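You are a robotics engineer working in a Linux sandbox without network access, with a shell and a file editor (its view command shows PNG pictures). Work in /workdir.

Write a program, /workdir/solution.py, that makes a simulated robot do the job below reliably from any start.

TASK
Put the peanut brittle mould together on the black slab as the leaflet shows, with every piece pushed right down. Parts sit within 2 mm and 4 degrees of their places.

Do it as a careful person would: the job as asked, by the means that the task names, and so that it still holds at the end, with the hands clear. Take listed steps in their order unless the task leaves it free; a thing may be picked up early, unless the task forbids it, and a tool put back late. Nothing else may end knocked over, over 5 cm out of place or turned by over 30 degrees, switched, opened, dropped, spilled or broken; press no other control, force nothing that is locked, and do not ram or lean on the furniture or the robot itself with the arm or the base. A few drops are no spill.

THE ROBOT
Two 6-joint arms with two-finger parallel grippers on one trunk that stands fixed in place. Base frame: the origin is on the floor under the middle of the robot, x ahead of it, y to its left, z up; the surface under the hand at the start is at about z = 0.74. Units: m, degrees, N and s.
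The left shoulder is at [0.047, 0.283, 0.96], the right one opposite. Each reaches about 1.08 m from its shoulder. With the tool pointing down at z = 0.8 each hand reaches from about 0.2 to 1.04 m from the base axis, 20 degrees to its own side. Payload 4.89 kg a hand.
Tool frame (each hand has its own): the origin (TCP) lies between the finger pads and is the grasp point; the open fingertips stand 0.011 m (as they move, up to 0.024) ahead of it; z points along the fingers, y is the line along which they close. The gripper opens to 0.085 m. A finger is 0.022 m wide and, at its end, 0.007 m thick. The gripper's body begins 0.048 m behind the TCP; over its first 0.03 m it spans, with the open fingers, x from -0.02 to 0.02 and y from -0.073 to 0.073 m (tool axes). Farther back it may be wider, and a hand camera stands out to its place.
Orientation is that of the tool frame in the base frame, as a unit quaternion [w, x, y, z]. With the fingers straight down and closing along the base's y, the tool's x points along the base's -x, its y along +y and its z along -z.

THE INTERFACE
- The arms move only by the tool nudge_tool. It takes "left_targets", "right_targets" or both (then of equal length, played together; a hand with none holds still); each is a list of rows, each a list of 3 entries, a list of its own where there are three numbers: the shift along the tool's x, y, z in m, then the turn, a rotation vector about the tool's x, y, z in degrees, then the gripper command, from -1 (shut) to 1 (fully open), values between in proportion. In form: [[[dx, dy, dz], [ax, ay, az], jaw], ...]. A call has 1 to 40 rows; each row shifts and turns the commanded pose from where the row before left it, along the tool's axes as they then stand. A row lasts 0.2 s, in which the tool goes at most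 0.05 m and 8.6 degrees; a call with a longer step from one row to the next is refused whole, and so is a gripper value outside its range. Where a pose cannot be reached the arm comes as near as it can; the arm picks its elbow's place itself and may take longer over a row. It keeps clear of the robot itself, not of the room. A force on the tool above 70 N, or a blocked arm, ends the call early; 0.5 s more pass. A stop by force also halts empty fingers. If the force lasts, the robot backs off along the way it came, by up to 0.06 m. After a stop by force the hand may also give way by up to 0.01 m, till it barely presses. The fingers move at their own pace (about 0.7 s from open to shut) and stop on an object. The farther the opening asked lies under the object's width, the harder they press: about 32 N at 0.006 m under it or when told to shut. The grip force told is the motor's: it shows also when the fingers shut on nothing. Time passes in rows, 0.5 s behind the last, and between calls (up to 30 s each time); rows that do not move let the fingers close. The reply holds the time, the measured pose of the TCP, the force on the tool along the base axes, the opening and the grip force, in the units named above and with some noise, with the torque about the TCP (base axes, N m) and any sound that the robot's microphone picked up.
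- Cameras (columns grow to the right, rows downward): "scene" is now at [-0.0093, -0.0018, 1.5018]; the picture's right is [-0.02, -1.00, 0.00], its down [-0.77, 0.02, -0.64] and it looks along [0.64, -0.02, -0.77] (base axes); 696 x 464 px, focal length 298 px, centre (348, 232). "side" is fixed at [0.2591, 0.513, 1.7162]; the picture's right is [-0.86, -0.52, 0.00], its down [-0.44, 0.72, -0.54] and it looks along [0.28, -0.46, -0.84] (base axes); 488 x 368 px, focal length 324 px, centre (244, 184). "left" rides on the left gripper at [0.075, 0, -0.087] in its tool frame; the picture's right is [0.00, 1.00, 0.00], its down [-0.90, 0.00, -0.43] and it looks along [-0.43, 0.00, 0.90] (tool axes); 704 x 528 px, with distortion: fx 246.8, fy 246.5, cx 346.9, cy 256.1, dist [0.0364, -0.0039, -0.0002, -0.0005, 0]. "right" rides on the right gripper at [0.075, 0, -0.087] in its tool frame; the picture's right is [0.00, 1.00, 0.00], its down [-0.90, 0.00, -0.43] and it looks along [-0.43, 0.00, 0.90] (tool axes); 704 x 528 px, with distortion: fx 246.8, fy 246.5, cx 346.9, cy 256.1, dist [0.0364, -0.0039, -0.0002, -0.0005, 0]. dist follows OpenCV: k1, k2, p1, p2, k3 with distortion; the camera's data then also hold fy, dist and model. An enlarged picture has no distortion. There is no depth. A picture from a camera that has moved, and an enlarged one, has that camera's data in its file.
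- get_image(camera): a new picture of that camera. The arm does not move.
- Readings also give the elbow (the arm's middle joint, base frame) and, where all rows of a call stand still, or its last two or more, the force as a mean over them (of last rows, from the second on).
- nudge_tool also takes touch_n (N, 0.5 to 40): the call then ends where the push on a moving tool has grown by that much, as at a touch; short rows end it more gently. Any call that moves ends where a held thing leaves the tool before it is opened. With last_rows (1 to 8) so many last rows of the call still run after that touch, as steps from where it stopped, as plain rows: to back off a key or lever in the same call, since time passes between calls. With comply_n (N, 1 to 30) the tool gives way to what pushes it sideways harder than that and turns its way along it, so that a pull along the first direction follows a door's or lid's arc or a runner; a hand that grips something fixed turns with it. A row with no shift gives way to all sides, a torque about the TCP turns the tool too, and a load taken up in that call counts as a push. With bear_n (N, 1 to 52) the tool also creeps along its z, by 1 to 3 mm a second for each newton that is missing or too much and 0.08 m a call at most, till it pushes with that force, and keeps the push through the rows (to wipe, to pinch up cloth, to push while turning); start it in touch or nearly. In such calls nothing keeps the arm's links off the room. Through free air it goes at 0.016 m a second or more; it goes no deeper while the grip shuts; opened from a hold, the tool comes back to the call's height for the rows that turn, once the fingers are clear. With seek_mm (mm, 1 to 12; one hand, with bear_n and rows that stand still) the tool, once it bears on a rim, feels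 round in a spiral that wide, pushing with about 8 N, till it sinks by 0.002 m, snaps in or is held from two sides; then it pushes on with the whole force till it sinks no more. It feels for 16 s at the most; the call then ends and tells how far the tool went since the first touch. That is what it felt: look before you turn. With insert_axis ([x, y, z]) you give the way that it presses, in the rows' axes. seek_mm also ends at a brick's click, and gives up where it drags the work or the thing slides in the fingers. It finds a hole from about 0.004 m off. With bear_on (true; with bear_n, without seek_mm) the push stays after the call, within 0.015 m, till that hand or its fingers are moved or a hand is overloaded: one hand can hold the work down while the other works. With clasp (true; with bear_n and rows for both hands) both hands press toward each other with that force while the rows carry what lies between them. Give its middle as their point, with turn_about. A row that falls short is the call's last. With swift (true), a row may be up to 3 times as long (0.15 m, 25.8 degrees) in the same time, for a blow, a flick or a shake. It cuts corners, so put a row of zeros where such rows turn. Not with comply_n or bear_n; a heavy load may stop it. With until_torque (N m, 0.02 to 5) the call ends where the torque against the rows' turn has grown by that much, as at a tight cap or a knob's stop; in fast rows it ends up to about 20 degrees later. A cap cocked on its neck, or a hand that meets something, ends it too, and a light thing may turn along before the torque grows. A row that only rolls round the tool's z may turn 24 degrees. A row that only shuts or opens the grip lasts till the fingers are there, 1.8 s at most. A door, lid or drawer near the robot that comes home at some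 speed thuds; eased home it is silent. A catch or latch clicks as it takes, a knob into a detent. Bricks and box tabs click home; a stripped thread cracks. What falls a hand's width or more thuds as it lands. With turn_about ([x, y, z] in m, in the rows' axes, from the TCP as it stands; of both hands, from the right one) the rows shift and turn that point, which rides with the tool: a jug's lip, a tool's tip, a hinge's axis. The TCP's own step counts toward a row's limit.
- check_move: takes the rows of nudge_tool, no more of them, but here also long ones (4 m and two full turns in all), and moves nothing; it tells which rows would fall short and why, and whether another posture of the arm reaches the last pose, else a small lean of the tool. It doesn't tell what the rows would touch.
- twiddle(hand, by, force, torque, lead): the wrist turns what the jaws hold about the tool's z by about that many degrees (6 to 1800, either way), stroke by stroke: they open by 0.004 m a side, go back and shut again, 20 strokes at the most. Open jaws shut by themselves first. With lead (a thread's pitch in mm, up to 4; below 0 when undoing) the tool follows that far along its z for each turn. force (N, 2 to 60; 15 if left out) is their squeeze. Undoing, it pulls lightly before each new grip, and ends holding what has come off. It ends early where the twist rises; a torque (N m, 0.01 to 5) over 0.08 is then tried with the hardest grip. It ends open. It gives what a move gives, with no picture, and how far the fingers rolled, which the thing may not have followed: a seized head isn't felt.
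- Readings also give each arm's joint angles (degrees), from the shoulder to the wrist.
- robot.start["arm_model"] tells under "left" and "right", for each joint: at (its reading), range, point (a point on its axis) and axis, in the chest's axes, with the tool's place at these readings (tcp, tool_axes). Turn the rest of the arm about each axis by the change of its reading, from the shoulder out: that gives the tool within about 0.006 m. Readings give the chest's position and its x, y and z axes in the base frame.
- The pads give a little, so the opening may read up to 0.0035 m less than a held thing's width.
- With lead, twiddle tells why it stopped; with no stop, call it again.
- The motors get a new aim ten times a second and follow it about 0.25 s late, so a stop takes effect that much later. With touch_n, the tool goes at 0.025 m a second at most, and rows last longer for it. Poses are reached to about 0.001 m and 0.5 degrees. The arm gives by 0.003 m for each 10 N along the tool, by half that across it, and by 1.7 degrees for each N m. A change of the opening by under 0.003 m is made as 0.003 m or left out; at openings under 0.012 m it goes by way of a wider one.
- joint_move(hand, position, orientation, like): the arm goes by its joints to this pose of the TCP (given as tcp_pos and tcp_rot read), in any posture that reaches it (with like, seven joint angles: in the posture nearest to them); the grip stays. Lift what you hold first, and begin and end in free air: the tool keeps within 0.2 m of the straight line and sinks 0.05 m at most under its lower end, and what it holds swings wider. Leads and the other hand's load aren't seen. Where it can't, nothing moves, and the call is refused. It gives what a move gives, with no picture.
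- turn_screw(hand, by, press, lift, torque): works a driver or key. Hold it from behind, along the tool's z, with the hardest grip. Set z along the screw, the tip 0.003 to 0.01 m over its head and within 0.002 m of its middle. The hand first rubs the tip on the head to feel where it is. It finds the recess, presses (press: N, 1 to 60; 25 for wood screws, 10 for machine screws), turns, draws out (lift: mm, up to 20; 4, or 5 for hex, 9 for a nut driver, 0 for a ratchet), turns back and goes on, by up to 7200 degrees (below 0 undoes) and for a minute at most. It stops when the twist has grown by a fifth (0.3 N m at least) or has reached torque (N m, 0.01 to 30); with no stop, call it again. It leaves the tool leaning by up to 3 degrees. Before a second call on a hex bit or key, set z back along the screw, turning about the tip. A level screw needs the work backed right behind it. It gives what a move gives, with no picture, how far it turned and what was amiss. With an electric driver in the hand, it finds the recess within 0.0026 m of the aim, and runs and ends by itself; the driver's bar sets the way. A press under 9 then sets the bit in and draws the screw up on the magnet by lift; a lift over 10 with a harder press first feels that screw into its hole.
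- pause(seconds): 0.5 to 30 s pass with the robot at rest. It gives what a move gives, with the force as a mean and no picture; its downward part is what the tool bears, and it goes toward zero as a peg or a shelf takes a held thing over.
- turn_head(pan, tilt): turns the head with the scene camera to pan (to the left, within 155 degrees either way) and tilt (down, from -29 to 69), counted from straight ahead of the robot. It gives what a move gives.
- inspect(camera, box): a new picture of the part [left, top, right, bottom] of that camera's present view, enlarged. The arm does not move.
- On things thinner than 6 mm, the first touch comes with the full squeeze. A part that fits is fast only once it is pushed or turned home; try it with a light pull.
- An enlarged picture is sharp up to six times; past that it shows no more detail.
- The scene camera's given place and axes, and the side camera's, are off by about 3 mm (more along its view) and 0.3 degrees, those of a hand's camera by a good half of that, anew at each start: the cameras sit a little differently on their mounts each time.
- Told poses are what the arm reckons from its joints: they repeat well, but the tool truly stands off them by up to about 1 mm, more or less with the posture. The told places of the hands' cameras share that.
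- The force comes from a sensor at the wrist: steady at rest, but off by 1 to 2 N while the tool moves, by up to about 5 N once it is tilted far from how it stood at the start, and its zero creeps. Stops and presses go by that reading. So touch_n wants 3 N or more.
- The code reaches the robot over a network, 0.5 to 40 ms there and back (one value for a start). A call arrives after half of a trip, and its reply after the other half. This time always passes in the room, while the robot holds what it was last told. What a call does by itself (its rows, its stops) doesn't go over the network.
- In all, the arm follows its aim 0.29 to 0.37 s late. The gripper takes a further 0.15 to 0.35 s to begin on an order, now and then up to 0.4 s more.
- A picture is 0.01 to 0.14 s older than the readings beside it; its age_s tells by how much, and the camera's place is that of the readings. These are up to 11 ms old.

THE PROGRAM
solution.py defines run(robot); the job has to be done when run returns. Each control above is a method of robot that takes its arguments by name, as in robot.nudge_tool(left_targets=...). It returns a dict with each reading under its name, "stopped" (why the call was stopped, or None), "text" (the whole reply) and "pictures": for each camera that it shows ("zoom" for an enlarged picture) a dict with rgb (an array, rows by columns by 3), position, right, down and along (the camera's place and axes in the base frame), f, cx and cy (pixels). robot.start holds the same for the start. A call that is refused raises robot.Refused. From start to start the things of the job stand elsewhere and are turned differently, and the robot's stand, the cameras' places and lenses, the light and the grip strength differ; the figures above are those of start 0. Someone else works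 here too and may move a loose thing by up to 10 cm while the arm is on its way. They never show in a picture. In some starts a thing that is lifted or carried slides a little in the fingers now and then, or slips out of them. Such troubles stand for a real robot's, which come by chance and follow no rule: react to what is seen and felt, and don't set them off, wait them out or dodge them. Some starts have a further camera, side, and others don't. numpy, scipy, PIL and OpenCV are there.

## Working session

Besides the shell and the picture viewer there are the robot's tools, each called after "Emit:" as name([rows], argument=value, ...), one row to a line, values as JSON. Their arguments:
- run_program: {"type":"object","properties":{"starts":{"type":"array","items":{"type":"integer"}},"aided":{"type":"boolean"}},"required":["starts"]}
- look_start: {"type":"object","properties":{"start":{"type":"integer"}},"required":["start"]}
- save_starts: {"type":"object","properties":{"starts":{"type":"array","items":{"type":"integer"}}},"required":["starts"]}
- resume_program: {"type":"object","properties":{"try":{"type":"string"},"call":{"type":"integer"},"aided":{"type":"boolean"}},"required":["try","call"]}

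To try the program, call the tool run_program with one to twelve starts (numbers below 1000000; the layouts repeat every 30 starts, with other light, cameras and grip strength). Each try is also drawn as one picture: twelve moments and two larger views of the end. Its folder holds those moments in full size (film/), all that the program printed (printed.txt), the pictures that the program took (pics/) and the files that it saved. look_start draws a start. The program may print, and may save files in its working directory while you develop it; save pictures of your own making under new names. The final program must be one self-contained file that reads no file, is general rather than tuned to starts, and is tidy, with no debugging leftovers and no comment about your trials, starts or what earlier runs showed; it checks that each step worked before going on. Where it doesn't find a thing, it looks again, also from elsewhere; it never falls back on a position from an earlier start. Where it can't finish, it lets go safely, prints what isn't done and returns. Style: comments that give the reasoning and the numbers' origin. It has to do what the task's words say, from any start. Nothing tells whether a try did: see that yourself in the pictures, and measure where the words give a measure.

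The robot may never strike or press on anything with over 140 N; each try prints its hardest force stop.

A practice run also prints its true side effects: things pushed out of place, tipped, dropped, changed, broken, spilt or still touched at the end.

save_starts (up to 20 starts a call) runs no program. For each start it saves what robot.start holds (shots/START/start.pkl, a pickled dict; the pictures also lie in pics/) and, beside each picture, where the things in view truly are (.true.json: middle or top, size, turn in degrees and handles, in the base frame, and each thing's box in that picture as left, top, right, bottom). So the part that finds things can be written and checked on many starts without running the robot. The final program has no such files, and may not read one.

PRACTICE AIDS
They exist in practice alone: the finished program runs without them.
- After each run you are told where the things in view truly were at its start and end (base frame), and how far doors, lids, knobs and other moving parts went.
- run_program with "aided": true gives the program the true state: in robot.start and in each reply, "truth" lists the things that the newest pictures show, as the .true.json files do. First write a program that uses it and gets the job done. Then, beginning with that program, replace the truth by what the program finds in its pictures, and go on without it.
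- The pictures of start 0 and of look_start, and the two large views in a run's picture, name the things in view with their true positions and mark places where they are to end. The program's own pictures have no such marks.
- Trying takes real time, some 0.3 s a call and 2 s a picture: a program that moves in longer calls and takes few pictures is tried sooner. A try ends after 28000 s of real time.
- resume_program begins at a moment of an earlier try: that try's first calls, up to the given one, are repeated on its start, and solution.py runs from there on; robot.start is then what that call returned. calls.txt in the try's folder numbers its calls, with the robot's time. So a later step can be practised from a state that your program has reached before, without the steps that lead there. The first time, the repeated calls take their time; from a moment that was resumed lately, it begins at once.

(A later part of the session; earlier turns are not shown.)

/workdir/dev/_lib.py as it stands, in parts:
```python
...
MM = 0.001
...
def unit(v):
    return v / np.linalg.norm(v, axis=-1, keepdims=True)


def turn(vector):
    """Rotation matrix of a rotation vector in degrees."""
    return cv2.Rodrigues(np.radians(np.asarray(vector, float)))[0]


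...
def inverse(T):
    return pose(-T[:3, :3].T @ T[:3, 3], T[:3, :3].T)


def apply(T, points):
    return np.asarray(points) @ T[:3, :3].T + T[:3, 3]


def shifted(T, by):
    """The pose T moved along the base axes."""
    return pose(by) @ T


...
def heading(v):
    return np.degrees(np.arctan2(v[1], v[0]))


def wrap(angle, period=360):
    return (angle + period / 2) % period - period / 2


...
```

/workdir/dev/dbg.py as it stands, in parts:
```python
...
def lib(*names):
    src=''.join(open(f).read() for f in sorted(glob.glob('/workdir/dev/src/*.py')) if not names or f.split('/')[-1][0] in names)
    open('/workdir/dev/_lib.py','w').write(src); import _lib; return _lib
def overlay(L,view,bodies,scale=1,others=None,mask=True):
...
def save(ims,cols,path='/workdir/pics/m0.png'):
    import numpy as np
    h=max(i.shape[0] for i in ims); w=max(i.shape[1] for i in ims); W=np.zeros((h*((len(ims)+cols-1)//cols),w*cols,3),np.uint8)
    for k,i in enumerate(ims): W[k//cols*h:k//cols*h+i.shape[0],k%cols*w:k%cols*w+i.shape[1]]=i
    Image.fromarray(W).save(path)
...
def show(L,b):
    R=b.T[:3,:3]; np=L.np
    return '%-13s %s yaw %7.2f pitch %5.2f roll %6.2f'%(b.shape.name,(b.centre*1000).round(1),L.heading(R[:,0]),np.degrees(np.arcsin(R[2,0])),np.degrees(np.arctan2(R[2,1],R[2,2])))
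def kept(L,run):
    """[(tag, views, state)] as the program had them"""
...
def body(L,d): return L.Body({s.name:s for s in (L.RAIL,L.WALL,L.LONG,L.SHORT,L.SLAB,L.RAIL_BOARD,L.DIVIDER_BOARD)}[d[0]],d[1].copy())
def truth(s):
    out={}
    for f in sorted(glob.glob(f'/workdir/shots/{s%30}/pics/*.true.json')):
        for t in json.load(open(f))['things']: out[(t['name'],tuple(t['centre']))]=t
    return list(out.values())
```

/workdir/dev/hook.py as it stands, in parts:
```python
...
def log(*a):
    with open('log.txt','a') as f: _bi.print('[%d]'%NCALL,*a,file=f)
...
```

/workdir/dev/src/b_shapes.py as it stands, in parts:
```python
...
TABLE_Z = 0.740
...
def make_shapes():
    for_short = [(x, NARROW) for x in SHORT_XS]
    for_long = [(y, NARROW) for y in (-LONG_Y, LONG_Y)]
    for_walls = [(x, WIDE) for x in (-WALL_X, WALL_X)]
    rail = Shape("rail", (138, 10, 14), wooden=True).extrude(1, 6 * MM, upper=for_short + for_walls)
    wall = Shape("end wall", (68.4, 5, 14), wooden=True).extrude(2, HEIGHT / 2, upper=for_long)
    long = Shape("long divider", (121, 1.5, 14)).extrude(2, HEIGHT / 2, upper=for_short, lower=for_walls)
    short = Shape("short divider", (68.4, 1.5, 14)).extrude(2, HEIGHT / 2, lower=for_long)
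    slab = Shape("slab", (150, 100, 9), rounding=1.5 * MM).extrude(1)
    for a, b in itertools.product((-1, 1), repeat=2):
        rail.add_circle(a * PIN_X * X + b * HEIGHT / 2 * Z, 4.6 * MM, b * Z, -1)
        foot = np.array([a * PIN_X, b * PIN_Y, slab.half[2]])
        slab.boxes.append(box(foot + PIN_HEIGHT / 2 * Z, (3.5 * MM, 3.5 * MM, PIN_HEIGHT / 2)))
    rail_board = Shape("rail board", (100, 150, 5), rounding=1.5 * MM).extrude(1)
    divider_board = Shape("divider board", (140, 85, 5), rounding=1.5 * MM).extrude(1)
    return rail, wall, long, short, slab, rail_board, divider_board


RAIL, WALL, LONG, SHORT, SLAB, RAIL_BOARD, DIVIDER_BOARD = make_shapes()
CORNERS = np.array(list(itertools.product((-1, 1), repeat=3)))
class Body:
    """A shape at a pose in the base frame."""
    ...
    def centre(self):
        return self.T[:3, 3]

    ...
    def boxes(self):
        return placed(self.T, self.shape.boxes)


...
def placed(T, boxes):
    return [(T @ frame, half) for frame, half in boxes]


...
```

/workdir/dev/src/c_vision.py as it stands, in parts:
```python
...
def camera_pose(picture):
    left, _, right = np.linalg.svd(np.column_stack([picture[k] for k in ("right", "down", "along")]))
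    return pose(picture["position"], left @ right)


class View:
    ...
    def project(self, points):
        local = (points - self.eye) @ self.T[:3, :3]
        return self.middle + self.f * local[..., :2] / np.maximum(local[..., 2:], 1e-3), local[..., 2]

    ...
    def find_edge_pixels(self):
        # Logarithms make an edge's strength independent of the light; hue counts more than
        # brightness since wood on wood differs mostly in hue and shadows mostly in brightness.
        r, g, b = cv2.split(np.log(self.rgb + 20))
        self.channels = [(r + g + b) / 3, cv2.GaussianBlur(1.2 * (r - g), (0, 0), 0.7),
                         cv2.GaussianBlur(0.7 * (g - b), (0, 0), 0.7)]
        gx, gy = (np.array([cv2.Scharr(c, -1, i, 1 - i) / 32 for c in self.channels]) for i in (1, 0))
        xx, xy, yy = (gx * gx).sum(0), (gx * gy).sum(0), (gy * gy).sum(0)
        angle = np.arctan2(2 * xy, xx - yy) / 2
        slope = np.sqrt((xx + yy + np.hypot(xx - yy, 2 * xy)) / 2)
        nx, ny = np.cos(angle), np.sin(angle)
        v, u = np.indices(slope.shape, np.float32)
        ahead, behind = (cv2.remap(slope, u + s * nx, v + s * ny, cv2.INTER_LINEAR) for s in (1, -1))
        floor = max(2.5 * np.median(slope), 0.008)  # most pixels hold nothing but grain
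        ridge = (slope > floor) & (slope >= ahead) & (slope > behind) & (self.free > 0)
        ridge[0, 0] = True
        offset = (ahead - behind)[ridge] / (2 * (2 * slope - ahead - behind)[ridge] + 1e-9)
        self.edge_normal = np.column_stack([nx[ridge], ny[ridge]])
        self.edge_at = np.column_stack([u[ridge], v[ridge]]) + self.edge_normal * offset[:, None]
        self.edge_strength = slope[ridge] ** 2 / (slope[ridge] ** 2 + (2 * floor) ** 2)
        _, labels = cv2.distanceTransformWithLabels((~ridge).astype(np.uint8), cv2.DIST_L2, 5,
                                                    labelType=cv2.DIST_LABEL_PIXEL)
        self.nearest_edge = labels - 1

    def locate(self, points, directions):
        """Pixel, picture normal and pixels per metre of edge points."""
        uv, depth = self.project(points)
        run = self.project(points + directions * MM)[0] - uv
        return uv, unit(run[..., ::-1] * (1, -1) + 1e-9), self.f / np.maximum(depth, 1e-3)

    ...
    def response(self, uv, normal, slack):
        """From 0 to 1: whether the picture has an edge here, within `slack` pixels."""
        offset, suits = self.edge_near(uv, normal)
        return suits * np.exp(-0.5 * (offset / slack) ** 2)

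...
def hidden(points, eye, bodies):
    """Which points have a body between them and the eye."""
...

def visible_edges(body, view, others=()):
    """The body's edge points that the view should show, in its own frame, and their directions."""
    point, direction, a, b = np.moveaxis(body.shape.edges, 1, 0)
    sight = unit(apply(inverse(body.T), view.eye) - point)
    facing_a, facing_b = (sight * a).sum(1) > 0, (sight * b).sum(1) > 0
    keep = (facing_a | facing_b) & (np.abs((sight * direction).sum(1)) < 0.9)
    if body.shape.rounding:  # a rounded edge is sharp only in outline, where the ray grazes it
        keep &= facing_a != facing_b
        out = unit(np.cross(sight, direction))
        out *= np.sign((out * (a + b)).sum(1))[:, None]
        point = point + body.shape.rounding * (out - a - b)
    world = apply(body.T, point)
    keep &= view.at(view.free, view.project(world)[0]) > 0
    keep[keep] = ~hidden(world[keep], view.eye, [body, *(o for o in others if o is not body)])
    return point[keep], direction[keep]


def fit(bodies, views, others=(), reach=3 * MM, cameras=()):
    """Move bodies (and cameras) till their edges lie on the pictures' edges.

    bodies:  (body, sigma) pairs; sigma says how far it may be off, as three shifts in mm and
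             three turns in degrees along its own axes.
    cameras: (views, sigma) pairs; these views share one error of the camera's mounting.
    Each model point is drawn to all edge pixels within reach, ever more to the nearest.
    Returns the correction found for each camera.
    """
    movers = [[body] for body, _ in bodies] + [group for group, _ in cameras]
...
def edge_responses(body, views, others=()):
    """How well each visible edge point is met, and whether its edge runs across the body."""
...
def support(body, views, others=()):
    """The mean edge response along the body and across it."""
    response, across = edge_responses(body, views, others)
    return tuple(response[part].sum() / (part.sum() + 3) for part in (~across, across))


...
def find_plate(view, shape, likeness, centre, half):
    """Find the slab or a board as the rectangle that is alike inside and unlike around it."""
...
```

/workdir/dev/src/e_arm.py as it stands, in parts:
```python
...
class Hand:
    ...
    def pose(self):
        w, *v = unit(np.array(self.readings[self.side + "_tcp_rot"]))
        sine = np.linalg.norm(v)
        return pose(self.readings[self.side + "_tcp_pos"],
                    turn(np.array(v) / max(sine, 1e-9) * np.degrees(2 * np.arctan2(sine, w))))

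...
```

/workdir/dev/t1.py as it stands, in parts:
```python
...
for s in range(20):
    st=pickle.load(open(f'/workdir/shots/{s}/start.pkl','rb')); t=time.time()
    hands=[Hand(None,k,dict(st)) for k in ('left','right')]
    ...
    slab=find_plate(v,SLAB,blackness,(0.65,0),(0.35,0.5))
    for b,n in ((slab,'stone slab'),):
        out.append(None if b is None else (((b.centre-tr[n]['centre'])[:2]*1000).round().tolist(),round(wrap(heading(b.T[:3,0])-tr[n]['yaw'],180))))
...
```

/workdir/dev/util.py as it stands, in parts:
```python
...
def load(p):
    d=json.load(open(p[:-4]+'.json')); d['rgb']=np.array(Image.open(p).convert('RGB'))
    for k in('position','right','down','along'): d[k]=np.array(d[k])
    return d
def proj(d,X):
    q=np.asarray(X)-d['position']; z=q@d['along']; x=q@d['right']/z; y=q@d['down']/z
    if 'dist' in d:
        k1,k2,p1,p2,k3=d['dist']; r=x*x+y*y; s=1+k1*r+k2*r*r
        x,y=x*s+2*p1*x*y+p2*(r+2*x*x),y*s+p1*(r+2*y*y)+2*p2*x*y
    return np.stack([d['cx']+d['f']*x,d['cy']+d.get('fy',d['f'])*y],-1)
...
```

View /workdir/pics/m0.png

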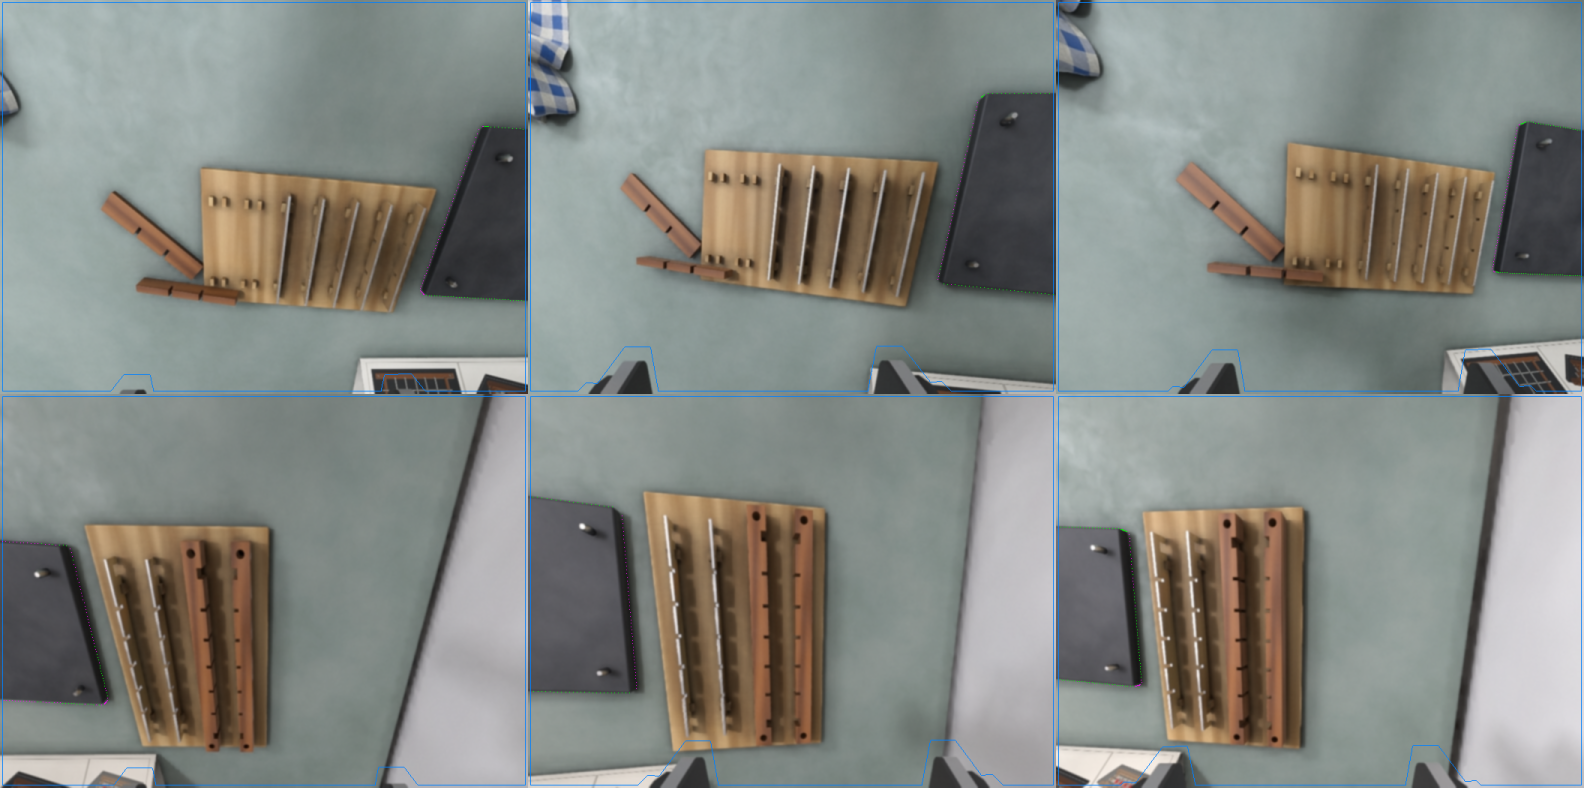

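```bash
cd /workdir/dev && cat > src/d_find.py <<'EOF'
# ------------------------------------------------------------------------------- finding pieces
# Pieces stand in racks, lean on boards, lie on their sides or have been dropped, so nothing is
# assumed about their poses: every straight edge in space is tried as a long edge of every piece.

def straight_edges(view):
    """End pixels of the picture's straight edges, by Hough voting; slots and grooves are bridged."""
    at, normal = view.edge_at, view.edge_normal
    bins = (np.rint(2 * heading(normal.T))[:, None] + np.arange(-14, 15)).astype(int) % 360
    angle = np.radians(bins / 2)
    distance = np.cos(angle) * at[:, :1] + np.sin(angle) * at[:, 1:]
    cells = bins * 1200 + np.rint(distance / 1.5).astype(int) + 600
    votes, unused, found = np.zeros(360 * 1200), np.ones(len(at), bool), []
    np.add.at(votes, cells, view.edge_strength[:, None])

    def line_through(points):
        run, middle = cv2.fitLine(points.astype(np.float32), cv2.DIST_L2, 0, 0.01, 0.01).reshape(2, 2)
        return middle, run, run[::-1] * (1, -1)

    while votes.max() > 10:
        voters = on = unused & (cells == votes.argmax()).any(1)
        for _ in range(2):
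            middle, run, across = line_through(at[on])
            on = voters | unused & (np.abs((at - middle) @ across) < 1) & (np.abs(normal @ across) > 0.94)
        points = at[on][np.argsort(at[on] @ run)]
        for part in np.split(points, 1 + np.flatnonzero(np.diff(points @ run) > 18)):
            if len(part) > 25:
                middle, run, _ = line_through(part)
                found.append(middle + np.outer((part[[0, -1]] - middle) @ run, run))
        np.subtract.at(votes, cells[on], view.edge_strength[on, None])
        unused &= ~on
    return np.reshape(found, (-1, 2, 2))


def line_responses(view, starts, ends, slack=0.9):
    """The mean edge response along each of many stretches in space."""
    points = starts[:, None] + np.linspace(0.03, 0.97, 24)[:, None] * (ends - starts)[:, None]
    uv, normal, _ = view.locate(points, unit(ends - starts)[:, None])
    return (view.response(uv, normal, slack) * (view.at(view.free, uv) > 0)).mean(1)


def lines_in_space(views):
    """Stretches just above the table that all views show as an edge, the best first."""
    rays = [view.rays(straight_edges(view)) for view in views]
    found = [np.zeros((0, 2, 3))]
    for a, b in itertools.combinations(range(len(views)), 2):
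        i, j = np.indices((len(rays[a]), len(rays[b]))).reshape(2, -1)
        sights, eyes = (rays[a][i], rays[b][j]), (views[a].eye, views[b].eye)
        planes = [unit(np.cross(sight[:, 0], sight[:, 1])) for sight in sights]
        run = np.cross(*planes) + 1e-12
        ends = np.concatenate([
            eyes[k] + sights[k] * (planes[1 - k] @ (eyes[1 - k] - eyes[k]))[:, None, None]
            / (sights[k] @ planes[1 - k][..., None] + 1e-12) for k in (0, 1)], axis=1)
        order = np.argsort((ends * run[:, None]).sum(-1), axis=1)
        shared = np.take_along_axis(ends, order[:, 1:3, None], axis=1)  # what both views show of it
        found.append(shared[(np.linalg.norm(run, axis=1) > 0.15) & (np.abs(unit(run)[:, 2]) < 0.6)
                            & (order[:, 0] // 2 != order[:, 1] // 2)
                            & (np.abs(shared[..., 2] - (TABLE_Z + 0.042)).max(1) < 0.045)])
    found = np.concatenate(found)
    length = np.linalg.norm(found[:, 1] - found[:, 0], axis=1)
    responses = np.array([line_responses(view, found[:, 0], found[:, 1]) for view in views])
    worth = np.minimum(length, 0.12) * (responses.mean(0) + responses.min(0)) * (length > 0.04)
    return found[[k for k in np.argsort(-worth) if worth[k] > 0.03]]


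def pieces_along(line, shapes, views):
    """Poses of the shapes that have the line as a long edge and their other long edges on edges too."""
    run, middle = unit(line[1] - line[0]), line.mean(0)
    level = unit(np.cross(Z, run))
    rolls = np.arange(0, 180, 7.5)
    frames = np.array([turn(run * roll) @ np.column_stack([run, level, np.cross(run, level)]) for roll in rolls])
    signs = CORNERS[:4] * (0, 1, 1)
    offsets, profiles = np.arange(-36, 36.1, 0.5) * MM, []
    for view in views:  # to one view all lines along `run` differ only in how far aside they seem
        aside = unit(np.cross(run, middle - view.eye))
        profiles.append((aside, line_responses(view, *(end + np.outer(offsets, aside) for end in line))))
    for shape in shapes:
        corners = (signs * shape.half) @ frames.transpose(0, 2, 1)  # by roll and corner
        edges = middle + corners[:, None] - corners[:, :, None]     # by roll, the line's corner and corner
        score = np.where(np.abs(wrap(rolls, 90)) < 1, 0.4, 0)[:, None]
        for view, (aside, profile) in zip(views, profiles):
            sight, ahead = edges - view.eye, np.cross(aside, run)
            shown = ((sight @ frames[:, None]) * signs < 0).any(-1)
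            seems = (sight @ aside) / (sight @ ahead) * ((middle - view.eye) @ ahead)
            score = score + (shown * (np.interp(seems, offsets, profile) - 0.25)).sum(-1)
        score[edges[..., 2].min(-1) - abs(line[1, 2] - line[0, 2]) / 2 < TABLE_Z - 3 * MM] = -np.inf
        for _ in range(3):
            roll, corner = np.unravel_index(score.argmax(), score.shape)
            if score[roll, corner] < 0.3:
                break
            score[np.abs(wrap(rolls - rolls[roll], 180)) < 20, corner] = -np.inf
            for flip in (0, 180):
                yield Body(shape, pose(middle - corners[roll, corner], frames[roll] @ turn(X * flip)))


def slide(body, views, others, reach):
    """Shift the body lengthwise, by up to `reach`, to where its edges are met best."""
    shifts = np.arange(-reach, reach, 1.5 * MM)[:, None] * body.T[:3, 0]
    score = np.zeros(len(shifts))
    for view in views:
        point, direction = (a[::2] for a in visible_edges(body, view, others, anywhere=True))
        uv, normal, _ = view.locate(apply(body.T, point), direction @ body.T[:3, :3].T)
        uv = view.project(apply(body.T, point) + shifts[:, None])[0]
        score += ((view.response(uv, normal, 1.3) - 0.25) * (view.at(view.free, uv) > 0)).sum(1)
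    body.T = shifted(body.T, shifts[score.argmax()])
    return score.max()
EOF
python3 - <<'EOF'
s=open('/workdir/dev/src/c_vision.py').read()
s=s.replace("def visible_edges(body, view, others=()):","def visible_edges(body, view, others=(), anywhere=False):")
s=s.replace("    keep &= view.at(view.free, view.project(world)[0]) > 0\n","    keep &= anywhere | (view.at(view.free, view.project(world)[0]) > 0)\n")
open('/workdir/dev/src/c_vision.py','w').write(s)
EOF
cat > t4.py <<'EOF'
from dbg import *; L=lib(); from _lib import *
ims=[]
for tag,mk,st,n in kept(L,sys.argv[1]):
    if tag.startswith('survey'):
        vs=mk(); t=time.time(); e=[len(straight_edges(v)) for v in vs]; t1=time.time(); ls=lines_in_space(vs); print(e,len(ls),t1-t,time.time()-t1)
        v=vs[1]; im=cv2.resize(overlay(L,v,[]),None,fx=2,fy=2); im2=im.copy()
        for a in straight_edges(v): cv2.line(im2,*[tuple((q*2+.5).round().astype(int).tolist()) for q in a],(0,255,0),1)
        for l in ls[::-1]:
            z=l[:,2].mean(); col=(0,0,255) if z<.746 else (0,255,255) if z<.754 else (0,255,0) if z<.774 else (255,255,0) if z<.781 else (255,0,255)
            cv2.line(im,*[tuple((q*2+.5).round().astype(int).tolist()) for q in v.project(l)[0]],col,1)
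        crop=(slice(330,900),slice(200,1100)) if 'right' in tag else (slice(220,980),slice(200,1100))
        ims+=[im2[crop],im[crop]]
save([cv2.resize(i,None,fx=.8,fy=.8,interpolation=cv2.INTER_AREA) for i in ims],2)
EOF
python3 t4.py /workdir/runs/008_start1
```

```text
[102, 95, 119] 463 0.6027696132659912 0.6214315891265869
[84, 77, 83] 408 0.4801290035247803 0.5036380290985107
```

View /workdir/pics/m0.png

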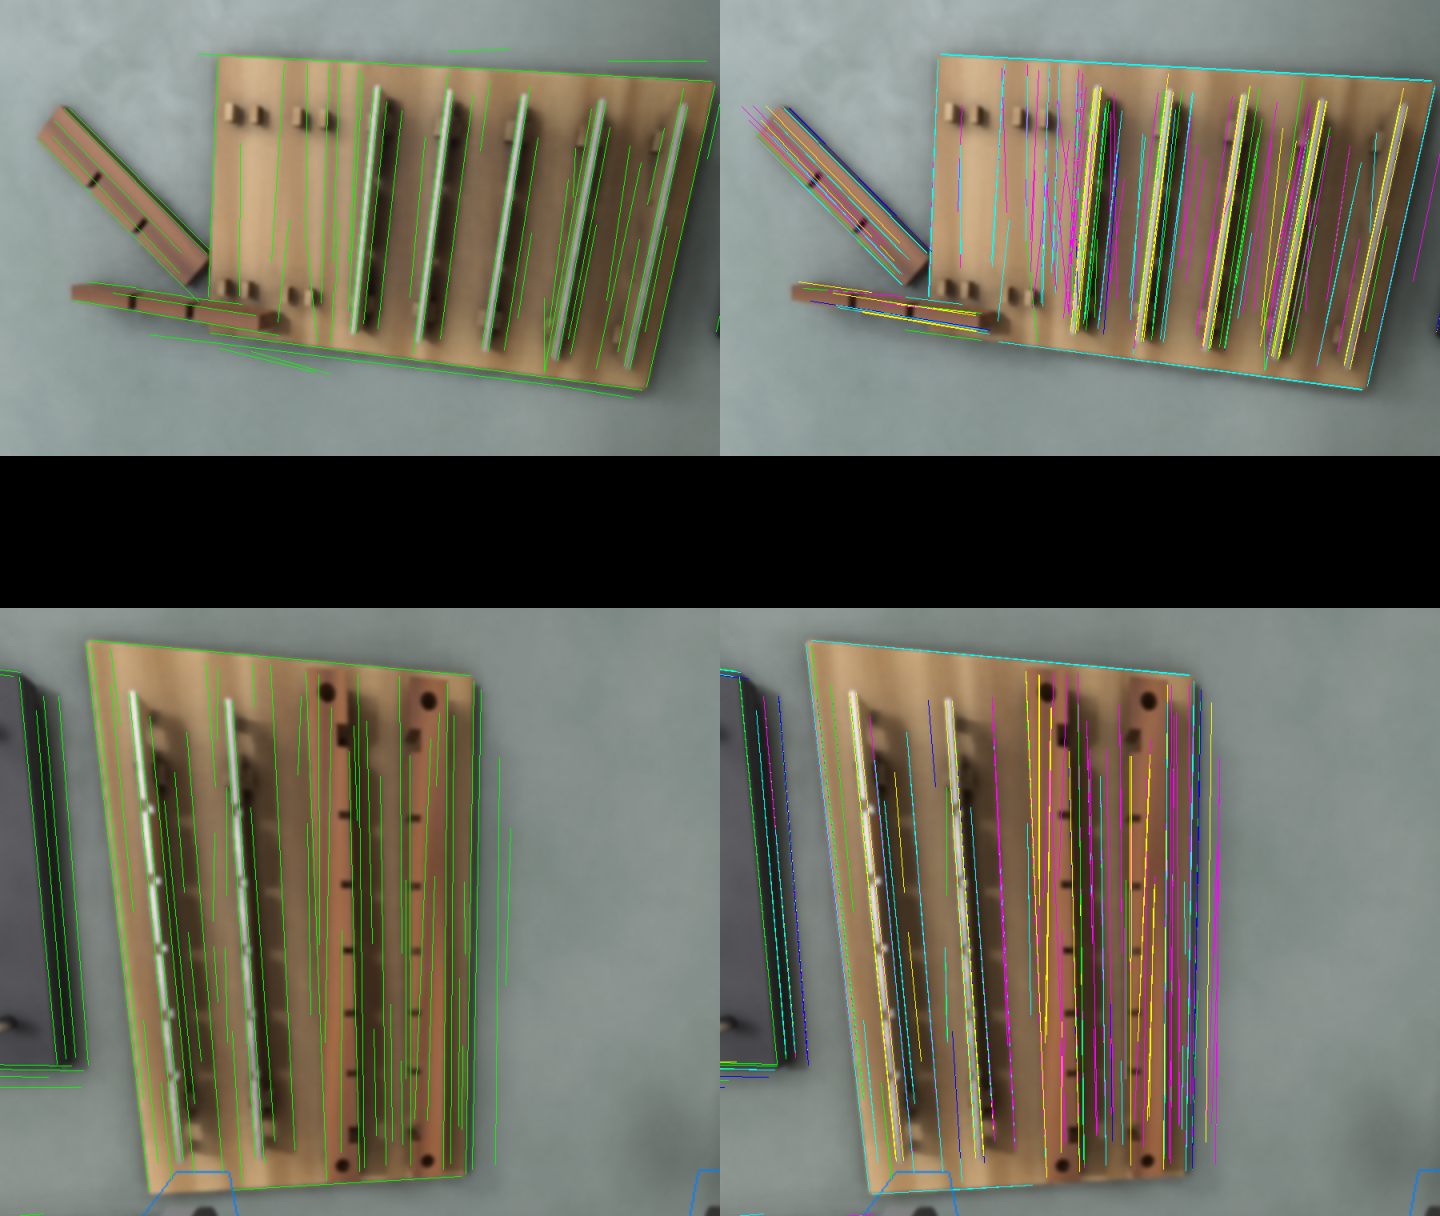

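```bash
cd /workdir/dev && python3 - <<'EOF'
s=open('/workdir/dev/src/c_vision.py').read()
s=s.replace("        self.edge_strength = slope[ridge] ** 2 / (slope[ridge] ** 2 + (2 * floor) ** 2)\n","        self.edge_strength = slope[ridge] ** 2 / (slope[ridge] ** 2 + 0.032 ** 2)  # wood grain: 0.015\n")
open('/workdir/dev/src/c_vision.py','w').write(s)
from dbg import *; L=lib(); from _lib import *
for s in range(20):
    st=pickle.load(open(f'/workdir/shots/{s}/start.pkl','rb')); tr=truth(s); row=[]
    for cam in ('left','right'):
        p=st['pictures'][cam]; import util; q={**p,**{k:np.array(p[k]) for k in('position','right','down','along')}}
        lg=np.log(cv2.GaussianBlur(p['rgb'].astype(np.float32),(0,0),.8)+20)
        def col(P):
            uv=util.proj(q,P)-.5; ok=(uv[:,0]>5)&(uv[:,0]<698)&(uv[:,1]>5)&(uv[:,1]<280)
            if ok.sum()<3: return '     -    '
            c=lg[uv[ok,1].round().astype(int),uv[ok,0].round().astype(int)]; return '%4d %4d '%(100*np.median(c[:,0]-c[:,1]),100*np.median(c[:,1]-c[:,2]))
        def pts(name,z,L_,off=0):
            P=[np.array([*t['centre'][:2],z])+a*turn(Z*t['yaw'])[:,0]+off*turn(Z*t['yaw'])[:,1] for t in tr if t['name']==name and t['tilt']==0 for a in np.linspace(-L_,L_,21)]
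            return np.array(P) if P else np.zeros((1,3))
        if cam=='left': row+=[col(pts('rail board',.74,.1,.2)),col(pts('stone slab',.758,.13)),col(pts('rail board',.75,.09,.142)),col(pts('grooved rail',.778,.12,-.003))]
    print(s,'table,slab,board,rail',*row)
EOF
```

```text
0 table,slab,board,rail      -        2    0    22   35    36   33 
1 table,slab,board,rail      -        0   -4       -       34   27 
2 table,slab,board,rail      -        0   -2       -       35   32 
3 table,slab,board,rail      -          -          -       37   32 
4 table,slab,board,rail      -        1    0       -       37   36 
5 table,slab,board,rail      -        2   -1       -       36   30 
6 table,slab,board,rail      -        1    2       -       -3   11 
7 table,slab,board,rail      -        2    1       -       38   35 
8 table,slab,board,rail      -       -2   -6    17   27    31   25 
9 table,slab,board,rail      -        2    2       -       31   34 
10 table,slab,board,rail      -       -3   -4       -       30   28 
11 table,slab,board,rail      -        0   -3       -       34   30 
12 table,slab,board,rail      -        2    4       -       38   38 
13 table,slab,board,rail      -       -2   -2    18   31    17   26 
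14 table,slab,board,rail      -       -2   -3       -       31   30 
15 table,slab,board,rail      -        0    0    19   35    34   34 
16 table,slab,board,rail      -       -4   -1       -       30   30 
17 table,slab,board,rail      -        4    5       -       40   40 
18 table,slab,board,rail      -        0    2    21   35    36   36 
19 table,slab,board,rail      -        3    0       -       37   32 
```

```bash
cd /workdir/dev && cat >> src/d_find.py <<'EOF'


def material(body, views, others=()):
    """How much of the body has its material's colour.  Steel mirrors, so only its top counts."""
    shares = []
    grid = np.column_stack([np.linspace(-0.92, 0.92, 20), np.tile((0.5, -0.5), 10), np.tile((0.5, -0.5), 10)])
    for view in views:
        for axis, side in itertools.product((1, 2), (-1, 1)):
            normal = side * body.T[:3, axis]
            if normal @ unit(view.eye - body.centre) > 0.3 and (body.shape.wooden or normal[2] > 0.7):
                points = apply(body.T, np.where(np.arange(3) == axis, side, grid) * body.shape.half)
                uv = view.project(points[~hidden(points, view.eye, others)])[0]
                red, yellow = view.at(view.tint, uv[view.at(view.free, uv) > 0]).T
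                # The pieces' wood has about (0.35, 0.32), the boards (0.19, 0.33), steel (0, 0).
                shares += list(np.clip((red - 0.8 * yellow + 0.02) / 0.05, 0, 1) * np.clip(red / 0.07 - 1, 0, 1)
                               if body.shape.wooden else np.clip((0.26 - np.hypot(red, yellow)) / 0.1, 0, 1))
    return sum(shares) / (len(shares) + 1)


def merit(body, views, others):
    """Edge points met count for a pose, those missed against it."""
    response, _ = edge_responses(body, views, others)
    return (response - 0.2).sum() * material(body, views, others) ** 2 / len(views)


def on_body(line, body, within=2.5 * MM):
    points = apply(inverse(body.T), line[0] + np.array([[0.2], [0.8]]) * (line[1] - line[0]))
    return np.all(np.abs(points) < body.shape.half + within)


def find_pieces(views, wanted, known):
    """Up to the wanted pieces (a list of shapes), among the bodies that are known to be there."""
    shapes, candidates, tried = [s for s in (RAIL, WALL, LONG, SHORT) if s in wanted], [], []
    solid = [part for body in known for part in body.shape.boxes[:1] and placed(body.T, body.shape.boxes)]
    for line in lines_in_space(views)[:250]:
        if any(on_body(line, body) for body in known):
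            continue
        length = np.linalg.norm(line[1] - line[0])
        for body in pieces_along(line, [s for s in shapes if length < 2 * s.half[0] + 0.03], views):
            if material(body, views) < 0.45 or any(alike(body, other) for other in tried):
                continue
            tried.append(Body(body.shape, body.T))
            if slide(body, views, known, abs(body.shape.half[0] - length / 2) + 0.012) > 0:
                fit([(body, (3, 2, 2, 6, 1.5, 1.5))], views, known)
                if body.corners[:, 2].min() > TABLE_Z - 3 * MM:
                    candidates.append((merit(body, views, known), body))
    return sorted(candidates, key=lambda c: -c[0]), len(tried)


def alike(a, b):
    """Whether two bodies are the same shape in the same cross-section, as a fit would find."""
    if a.shape is not b.shape:
        return False
    offset = np.abs(apply(inverse(a.T), b.centre))
    same = abs(a.T[:3, 0] @ b.T[:3, 0]) > 0.9997 and a.T[:3, 1 if a.shape is RAIL else 2] @ b.T[:3, 1 if a.shape is RAIL else 2] > 0.99
    return same and offset[0] < 0.02 and offset[1:].max() < 1.5 * MM


EOF
python3 - <<'EOF'
s=open('/workdir/dev/src/c_vision.py').read()
s=s.replace("""        self.channels = [(r + g + b) / 3, cv2.GaussianBlur(1.2 * (r - g), (0, 0), 0.7),
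                         cv2.GaussianBlur(0.7 * (g - b), (0, 0), 0.7)]
        gx, gy = (np.array([cv2.Scharr(c, -1, i, 1 - i) / 32 for c in self.channels]) for i in (1, 0))
""","""        self.tint = cv2.GaussianBlur(np.dstack([r - g, g - b]), (0, 0), 0.7)
        channels = (r + g + b) / 3, 1.2 * self.tint[..., 0], 0.7 * self.tint[..., 1]
        gx, gy = (np.array([cv2.Scharr(c, -1, i, 1 - i) / 32 for c in channels]) for i in (1, 0))
""")
open('/workdir/dev/src/c_vision.py','w').write(s)
EOF
cat > t5.py <<'EOF'
from dbg import *; L=lib(); from _lib import *
run=sys.argv[1]; s=int(run.split('start')[1]); tr=truth(s)
names={'rail':'grooved rail'}
for tag,mk,st,n in kept(L,run):
    if tag.startswith('survey'):
        vs=mk(); t=time.time(); slab=body(L,st['slab'])
        bd=find_plate(vs[0],RAIL_BOARD if 'left' in tag else DIVIDER_BOARD,yellowness,slab.centre[:2]+(0,.35 if 'left' in tag else -.35),(.3,.3))
        fit([(bd,(10,10,.01,.001,.001,3))],vs,reach=12*MM); print(show(L,bd),np.round(support(bd,vs),2))
        c,nt=find_pieces(vs,[RAIL,WALL,LONG,SHORT],[slab,bd]); print(tag,nt,len(c),round(time.time()-t,1))
        sh=[]
        for m,b in c:
            if any(alike(b,o) for o in sh): continue
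            sh.append(b)
            if len(sh)>int(sys.argv[2]): break
            e=min((np.linalg.norm(b.centre-t['centre'])*1000,t['tilt']) for t in tr if t['name']==names.get(b.shape.name,b.shape.name))
            print('%6.1f'%m,show(L,b),np.round([*support(b,vs,[slab,bd]),material(b,vs)],2),'err %.1f tilt %d'%e)
EOF
python3 t5.py /workdir/runs/008_start1 22
```

```text
divider board [ 588.1 -227.5  745. ] yaw  -94.99 pitch -0.00 roll  -0.00 [0.72 0.59]
survey_right 1271 863 28.8
 122.3 long divider  [770.6   3.3 751.4] yaw   89.79 pitch -0.19 roll -23.84 [0.64 0.47 0.98] err 342.3 tilt 0
 112.7 long divider  [765.5  -2.3 763.4] yaw   89.86 pitch -0.08 roll 155.08 [0.62 0.56 0.98] err 344.5 tilt 0
 112.3 long divider  [765.4 -14.9 763.7] yaw   90.06 pitch  0.35 roll -24.79 [0.63 0.47 0.98] err 355.6 tilt 0
 107.3 long divider  [765.3  25.6 763.7] yaw   90.14 pitch  0.42 roll 155.04 [0.65 0.59 0.98] err 320.0 tilt 0
 102.7 long divider  [755.1  -7.2 787.4] yaw   88.88 pitch -2.23 roll 156.29 [0.58 0.51 0.98] err 345.0 tilt 0
  91.2 long divider  [760.1  -1.6 783.7] yaw   87.87 pitch -4.68 roll 156.90 [0.52 0.5  0.98] err 342.0 tilt 0
  90.5 long divider  [762.3 -20.7 778.7] yaw   89.37 pitch -1.24 roll 157.27 [0.51 0.5  0.98] err 359.7 tilt 0
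  90.2 long divider  [760.3 -25.1 783.3] yaw   88.05 pitch -4.29 roll -23.13 [0.51 0.4  0.98] err 363.0 tilt 0
  87.0 long divider  [762.3 -14.  778.5] yaw   89.30 pitch -1.43 roll -22.81 [0.54 0.4  0.98] err 353.7 tilt 0
  81.8 long divider  [762.8  22.  777.7] yaw   89.41 pitch -1.11 roll 157.39 [0.53 0.49 0.98] err 322.1 tilt 0
  81.0 long divider  [757.5  -6.  789.6] yaw   89.61 pitch -0.65 roll 157.23 [0.53 0.46 0.98] err 345.1 tilt 0
  78.1 long divider  [738.  -45.7 834.5] yaw   89.96 pitch  0.26 roll 156.76 [0.49 0.52 0.98] err 379.2 tilt 0
  71.8 end wall      [ 572.9 -428.8  746.3] yaw   46.29 pitch  0.02 roll  88.78 [0.81 0.5  0.89] err 1.6 tilt 90
  71.1 long divider  [738.  -94.2 834.3] yaw   90.07 pitch  0.43 roll -23.41 [0.42 0.45 0.98] err 424.1 tilt 0
  69.6 short divider [765.9   7.2 762.7] yaw   90.06 pitch  0.42 roll -24.62 [0.7  0.51 0.98] err 204.4 tilt 0
  68.8 long divider  [755.8  23.6 793.6] yaw   87.89 pitch -4.77 roll -23.00 [0.51 0.41 0.96] err 318.4 tilt 0
  68.2 end wall      [ 641.1 -392.2  762.8] yaw   84.29 pitch  6.98 roll  -0.13 [0.59 0.49 0.98] err 1.6 tilt 7
  67.6 long divider  [756.9 -80.2 790.5] yaw   89.43 pitch -0.95 roll -22.77 [0.42 0.4  0.98] err 412.5 tilt 0
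  66.5 long divider  [766.3  -6.6 759. ] yaw   90.07 pitch  0.22 roll -19.46 [0.53 0.27 0.98] err 348.7 tilt 0
  65.7 long divider  [766.9   1.5 758.3] yaw   89.74 pitch -0.23 roll 160.07 [0.53 0.26 0.98] err 341.8 tilt 0
  65.1 long divider  [769.1  -3.6 753.4] yaw   89.88 pitch -0.04 roll 157.80 [0.5  0.29 0.98] err 347.5 tilt 0
  64.8 long divider  [752.6  -8.8 792.7] yaw   87.89 pitch -4.54 roll 157.06 [0.46 0.35 0.98] err 345.7 tilt 0
rail board    [605.1 376.4 745. ] yaw  -91.00 pitch  0.00 roll   0.00 [0.56 0.63]
survey_left 980 618 23.6
 128.9 rail          [606.1 394.3 764. ] yaw  178.98 pitch -0.18 roll -179.07 [0.62 0.4  0.99] err 0.4 tilt 0
 109.6 rail          [607.3 446.7 764.4] yaw   -1.02 pitch  0.03 roll 179.78 [0.57 0.38 0.98] err 0.8 tilt 0
 101.5 long divider  [604.6 301.9 763.9] yaw  178.99 pitch  0.05 roll   0.99 [0.59 0.32 0.98] err 0.6 tilt 0
  94.6 long divider  [766.1 148.1 760.3] yaw   89.83 pitch -0.21 roll 154.69 [0.62 0.53 0.98] err 223.6 tilt 0
  94.0 rail          [606.  396.7 764.2] yaw  178.99 pitch -0.08 roll 171.32 [0.51 0.3  0.98] err 2.7 tilt 0
  83.3 long divider  [766.4 159.6 760.1] yaw   89.91 pitch -0.15 roll -25.30 [0.61 0.39 0.98] err 216.0 tilt 0
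  83.3 long divider  [766.4 193.  760.1] yaw   90.03 pitch  0.10 roll -25.23 [0.58 0.38 0.98] err 195.6 tilt 0
  82.4 rail          [605.6 394.3 764.1] yaw  179.05 pitch -0.38 roll   0.79 [0.55 0.2  0.99] err 0.5 tilt 0
  80.6 rail          [607.3 449.  764.7] yaw   -1.00 pitch -0.00 roll -170.61 [0.53 0.37 0.93] err 3.1 tilt 0
  76.6 long divider  [605.4 346.  763.7] yaw  178.97 pitch -0.14 roll   1.11 [0.53 0.26 0.98] err 0.5 tilt 0
  75.3 long divider  [604.5 342.1 763.5] yaw  179.03 pitch -0.13 roll -163.54 [0.51 0.41 0.98] err 4.0 tilt 0
  75.3 long divider  [603.8 295.1 765.4] yaw  178.95 pitch  0.16 roll -150.23 [0.55 0.19 0.98] err 7.0 tilt 0
  72.9 rail          [607.3 446.8 764.8] yaw  178.99 pitch  0.08 roll -179.82 [0.49 0.23 0.98] err 1.1 tilt 0
  71.5 long divider  [604.1 294.9 765.1] yaw  178.95 pitch  0.14 roll  30.07 [0.54 0.19 0.98] err 7.2 tilt 0
  67.9 long divider  [604.6 341.8 764.8] yaw  178.94 pitch -0.28 roll  19.11 [0.49 0.34 0.98] err 4.3 tilt 0
  63.4 short divider [766.  183.8 760.6] yaw   90.04 pitch -0.05 roll -24.99 [0.63 0.52 0.98] err 337.3 tilt 0
  63.1 long divider  [604.4 302.  764.1] yaw   -0.98 pitch  0.03 roll 179.08 [0.58 0.05 0.98] err 0.4 tilt 0
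  62.5 long divider  [604.  344.5 764.7] yaw   -1.14 pitch -0.07 roll 171.82 [0.51 0.09 0.98] err 1.9 tilt 0
  61.5 short divider [766.4 191.2 760. ] yaw   90.08 pitch -0.06 roll 155.02 [0.64 0.4  0.98] err 343.8 tilt 0
  60.9 long divider  [606.7 345.4 762.4] yaw  178.95 pitch -0.10 roll -178.05 [0.54 0.09 0.98] err 2.4 tilt 0
  60.0 rail          [605.7 396.7 764.7] yaw  179.10 pitch -0.45 roll  -8.65 [0.46 0.21 0.98] err 2.8 tilt 0
  59.1 rail          [606.  391.  767.3] yaw  178.89 pitch -0.25 roll -93.02 [0.44 0.32 0.95] err 4.5 tilt 0
```

```bash
cd /workdir/dev && python3 - <<'EOF'
from dbg import *; L=lib(); from _lib import *
ims=[]
for run in ('008_start1','008_start11'):
  for tag,mk,st,n in kept(L,'/workdir/runs/'+run):
    if tag=='survey_right' or (tag=='survey_left' and run.endswith('11')):
        vs=mk(); slab=body(L,st['slab'])
        bd=find_plate(vs[0],RAIL_BOARD if 'left' in tag else DIVIDER_BOARD,yellowness,slab.centre[:2]+(0,.35 if 'left' in tag else -.35),(.3,.3))
        fit([(bd,(10,10,.01,.001,.001,3))],vs,reach=12*MM)
        hx,hy=bd.shape.half[:2]*1000; a=np.arange(-hx,hx,1/3); b=np.arange(-hy,0,1/3)[:300]
        P=apply(bd.T,np.stack(np.broadcast_arrays(a[None],b[:,None],16),-1)*MM)
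        im=np.mean([cv2.remap(v.rgb,v.project(P)[0].astype(np.float32),None,cv2.INTER_CUBIC) for v in vs],0); im=(im*1.3).clip(0,255).astype(np.uint8)
        for t in range(-int(hx),int(hx),10):
            x=int((t+hx)*3); cv2.line(im,(x,0),(x,8),(0,255,255),1)
            if t%20==0: cv2.putText(im,str(t),(x-8,20),0,.35,(0,0,255),1)
        for t in range(-int(hy)//10*10+10,0,10):
            y=int((t+hy)*3); cv2.line(im,(0,y),(8,y),(0,255,255),1); cv2.putText(im,str(t),(10,y+4),0,.35,(0,0,255),1)
        ims.append(im)
save(ims,1)
EOF
```

```text
(no output)
```

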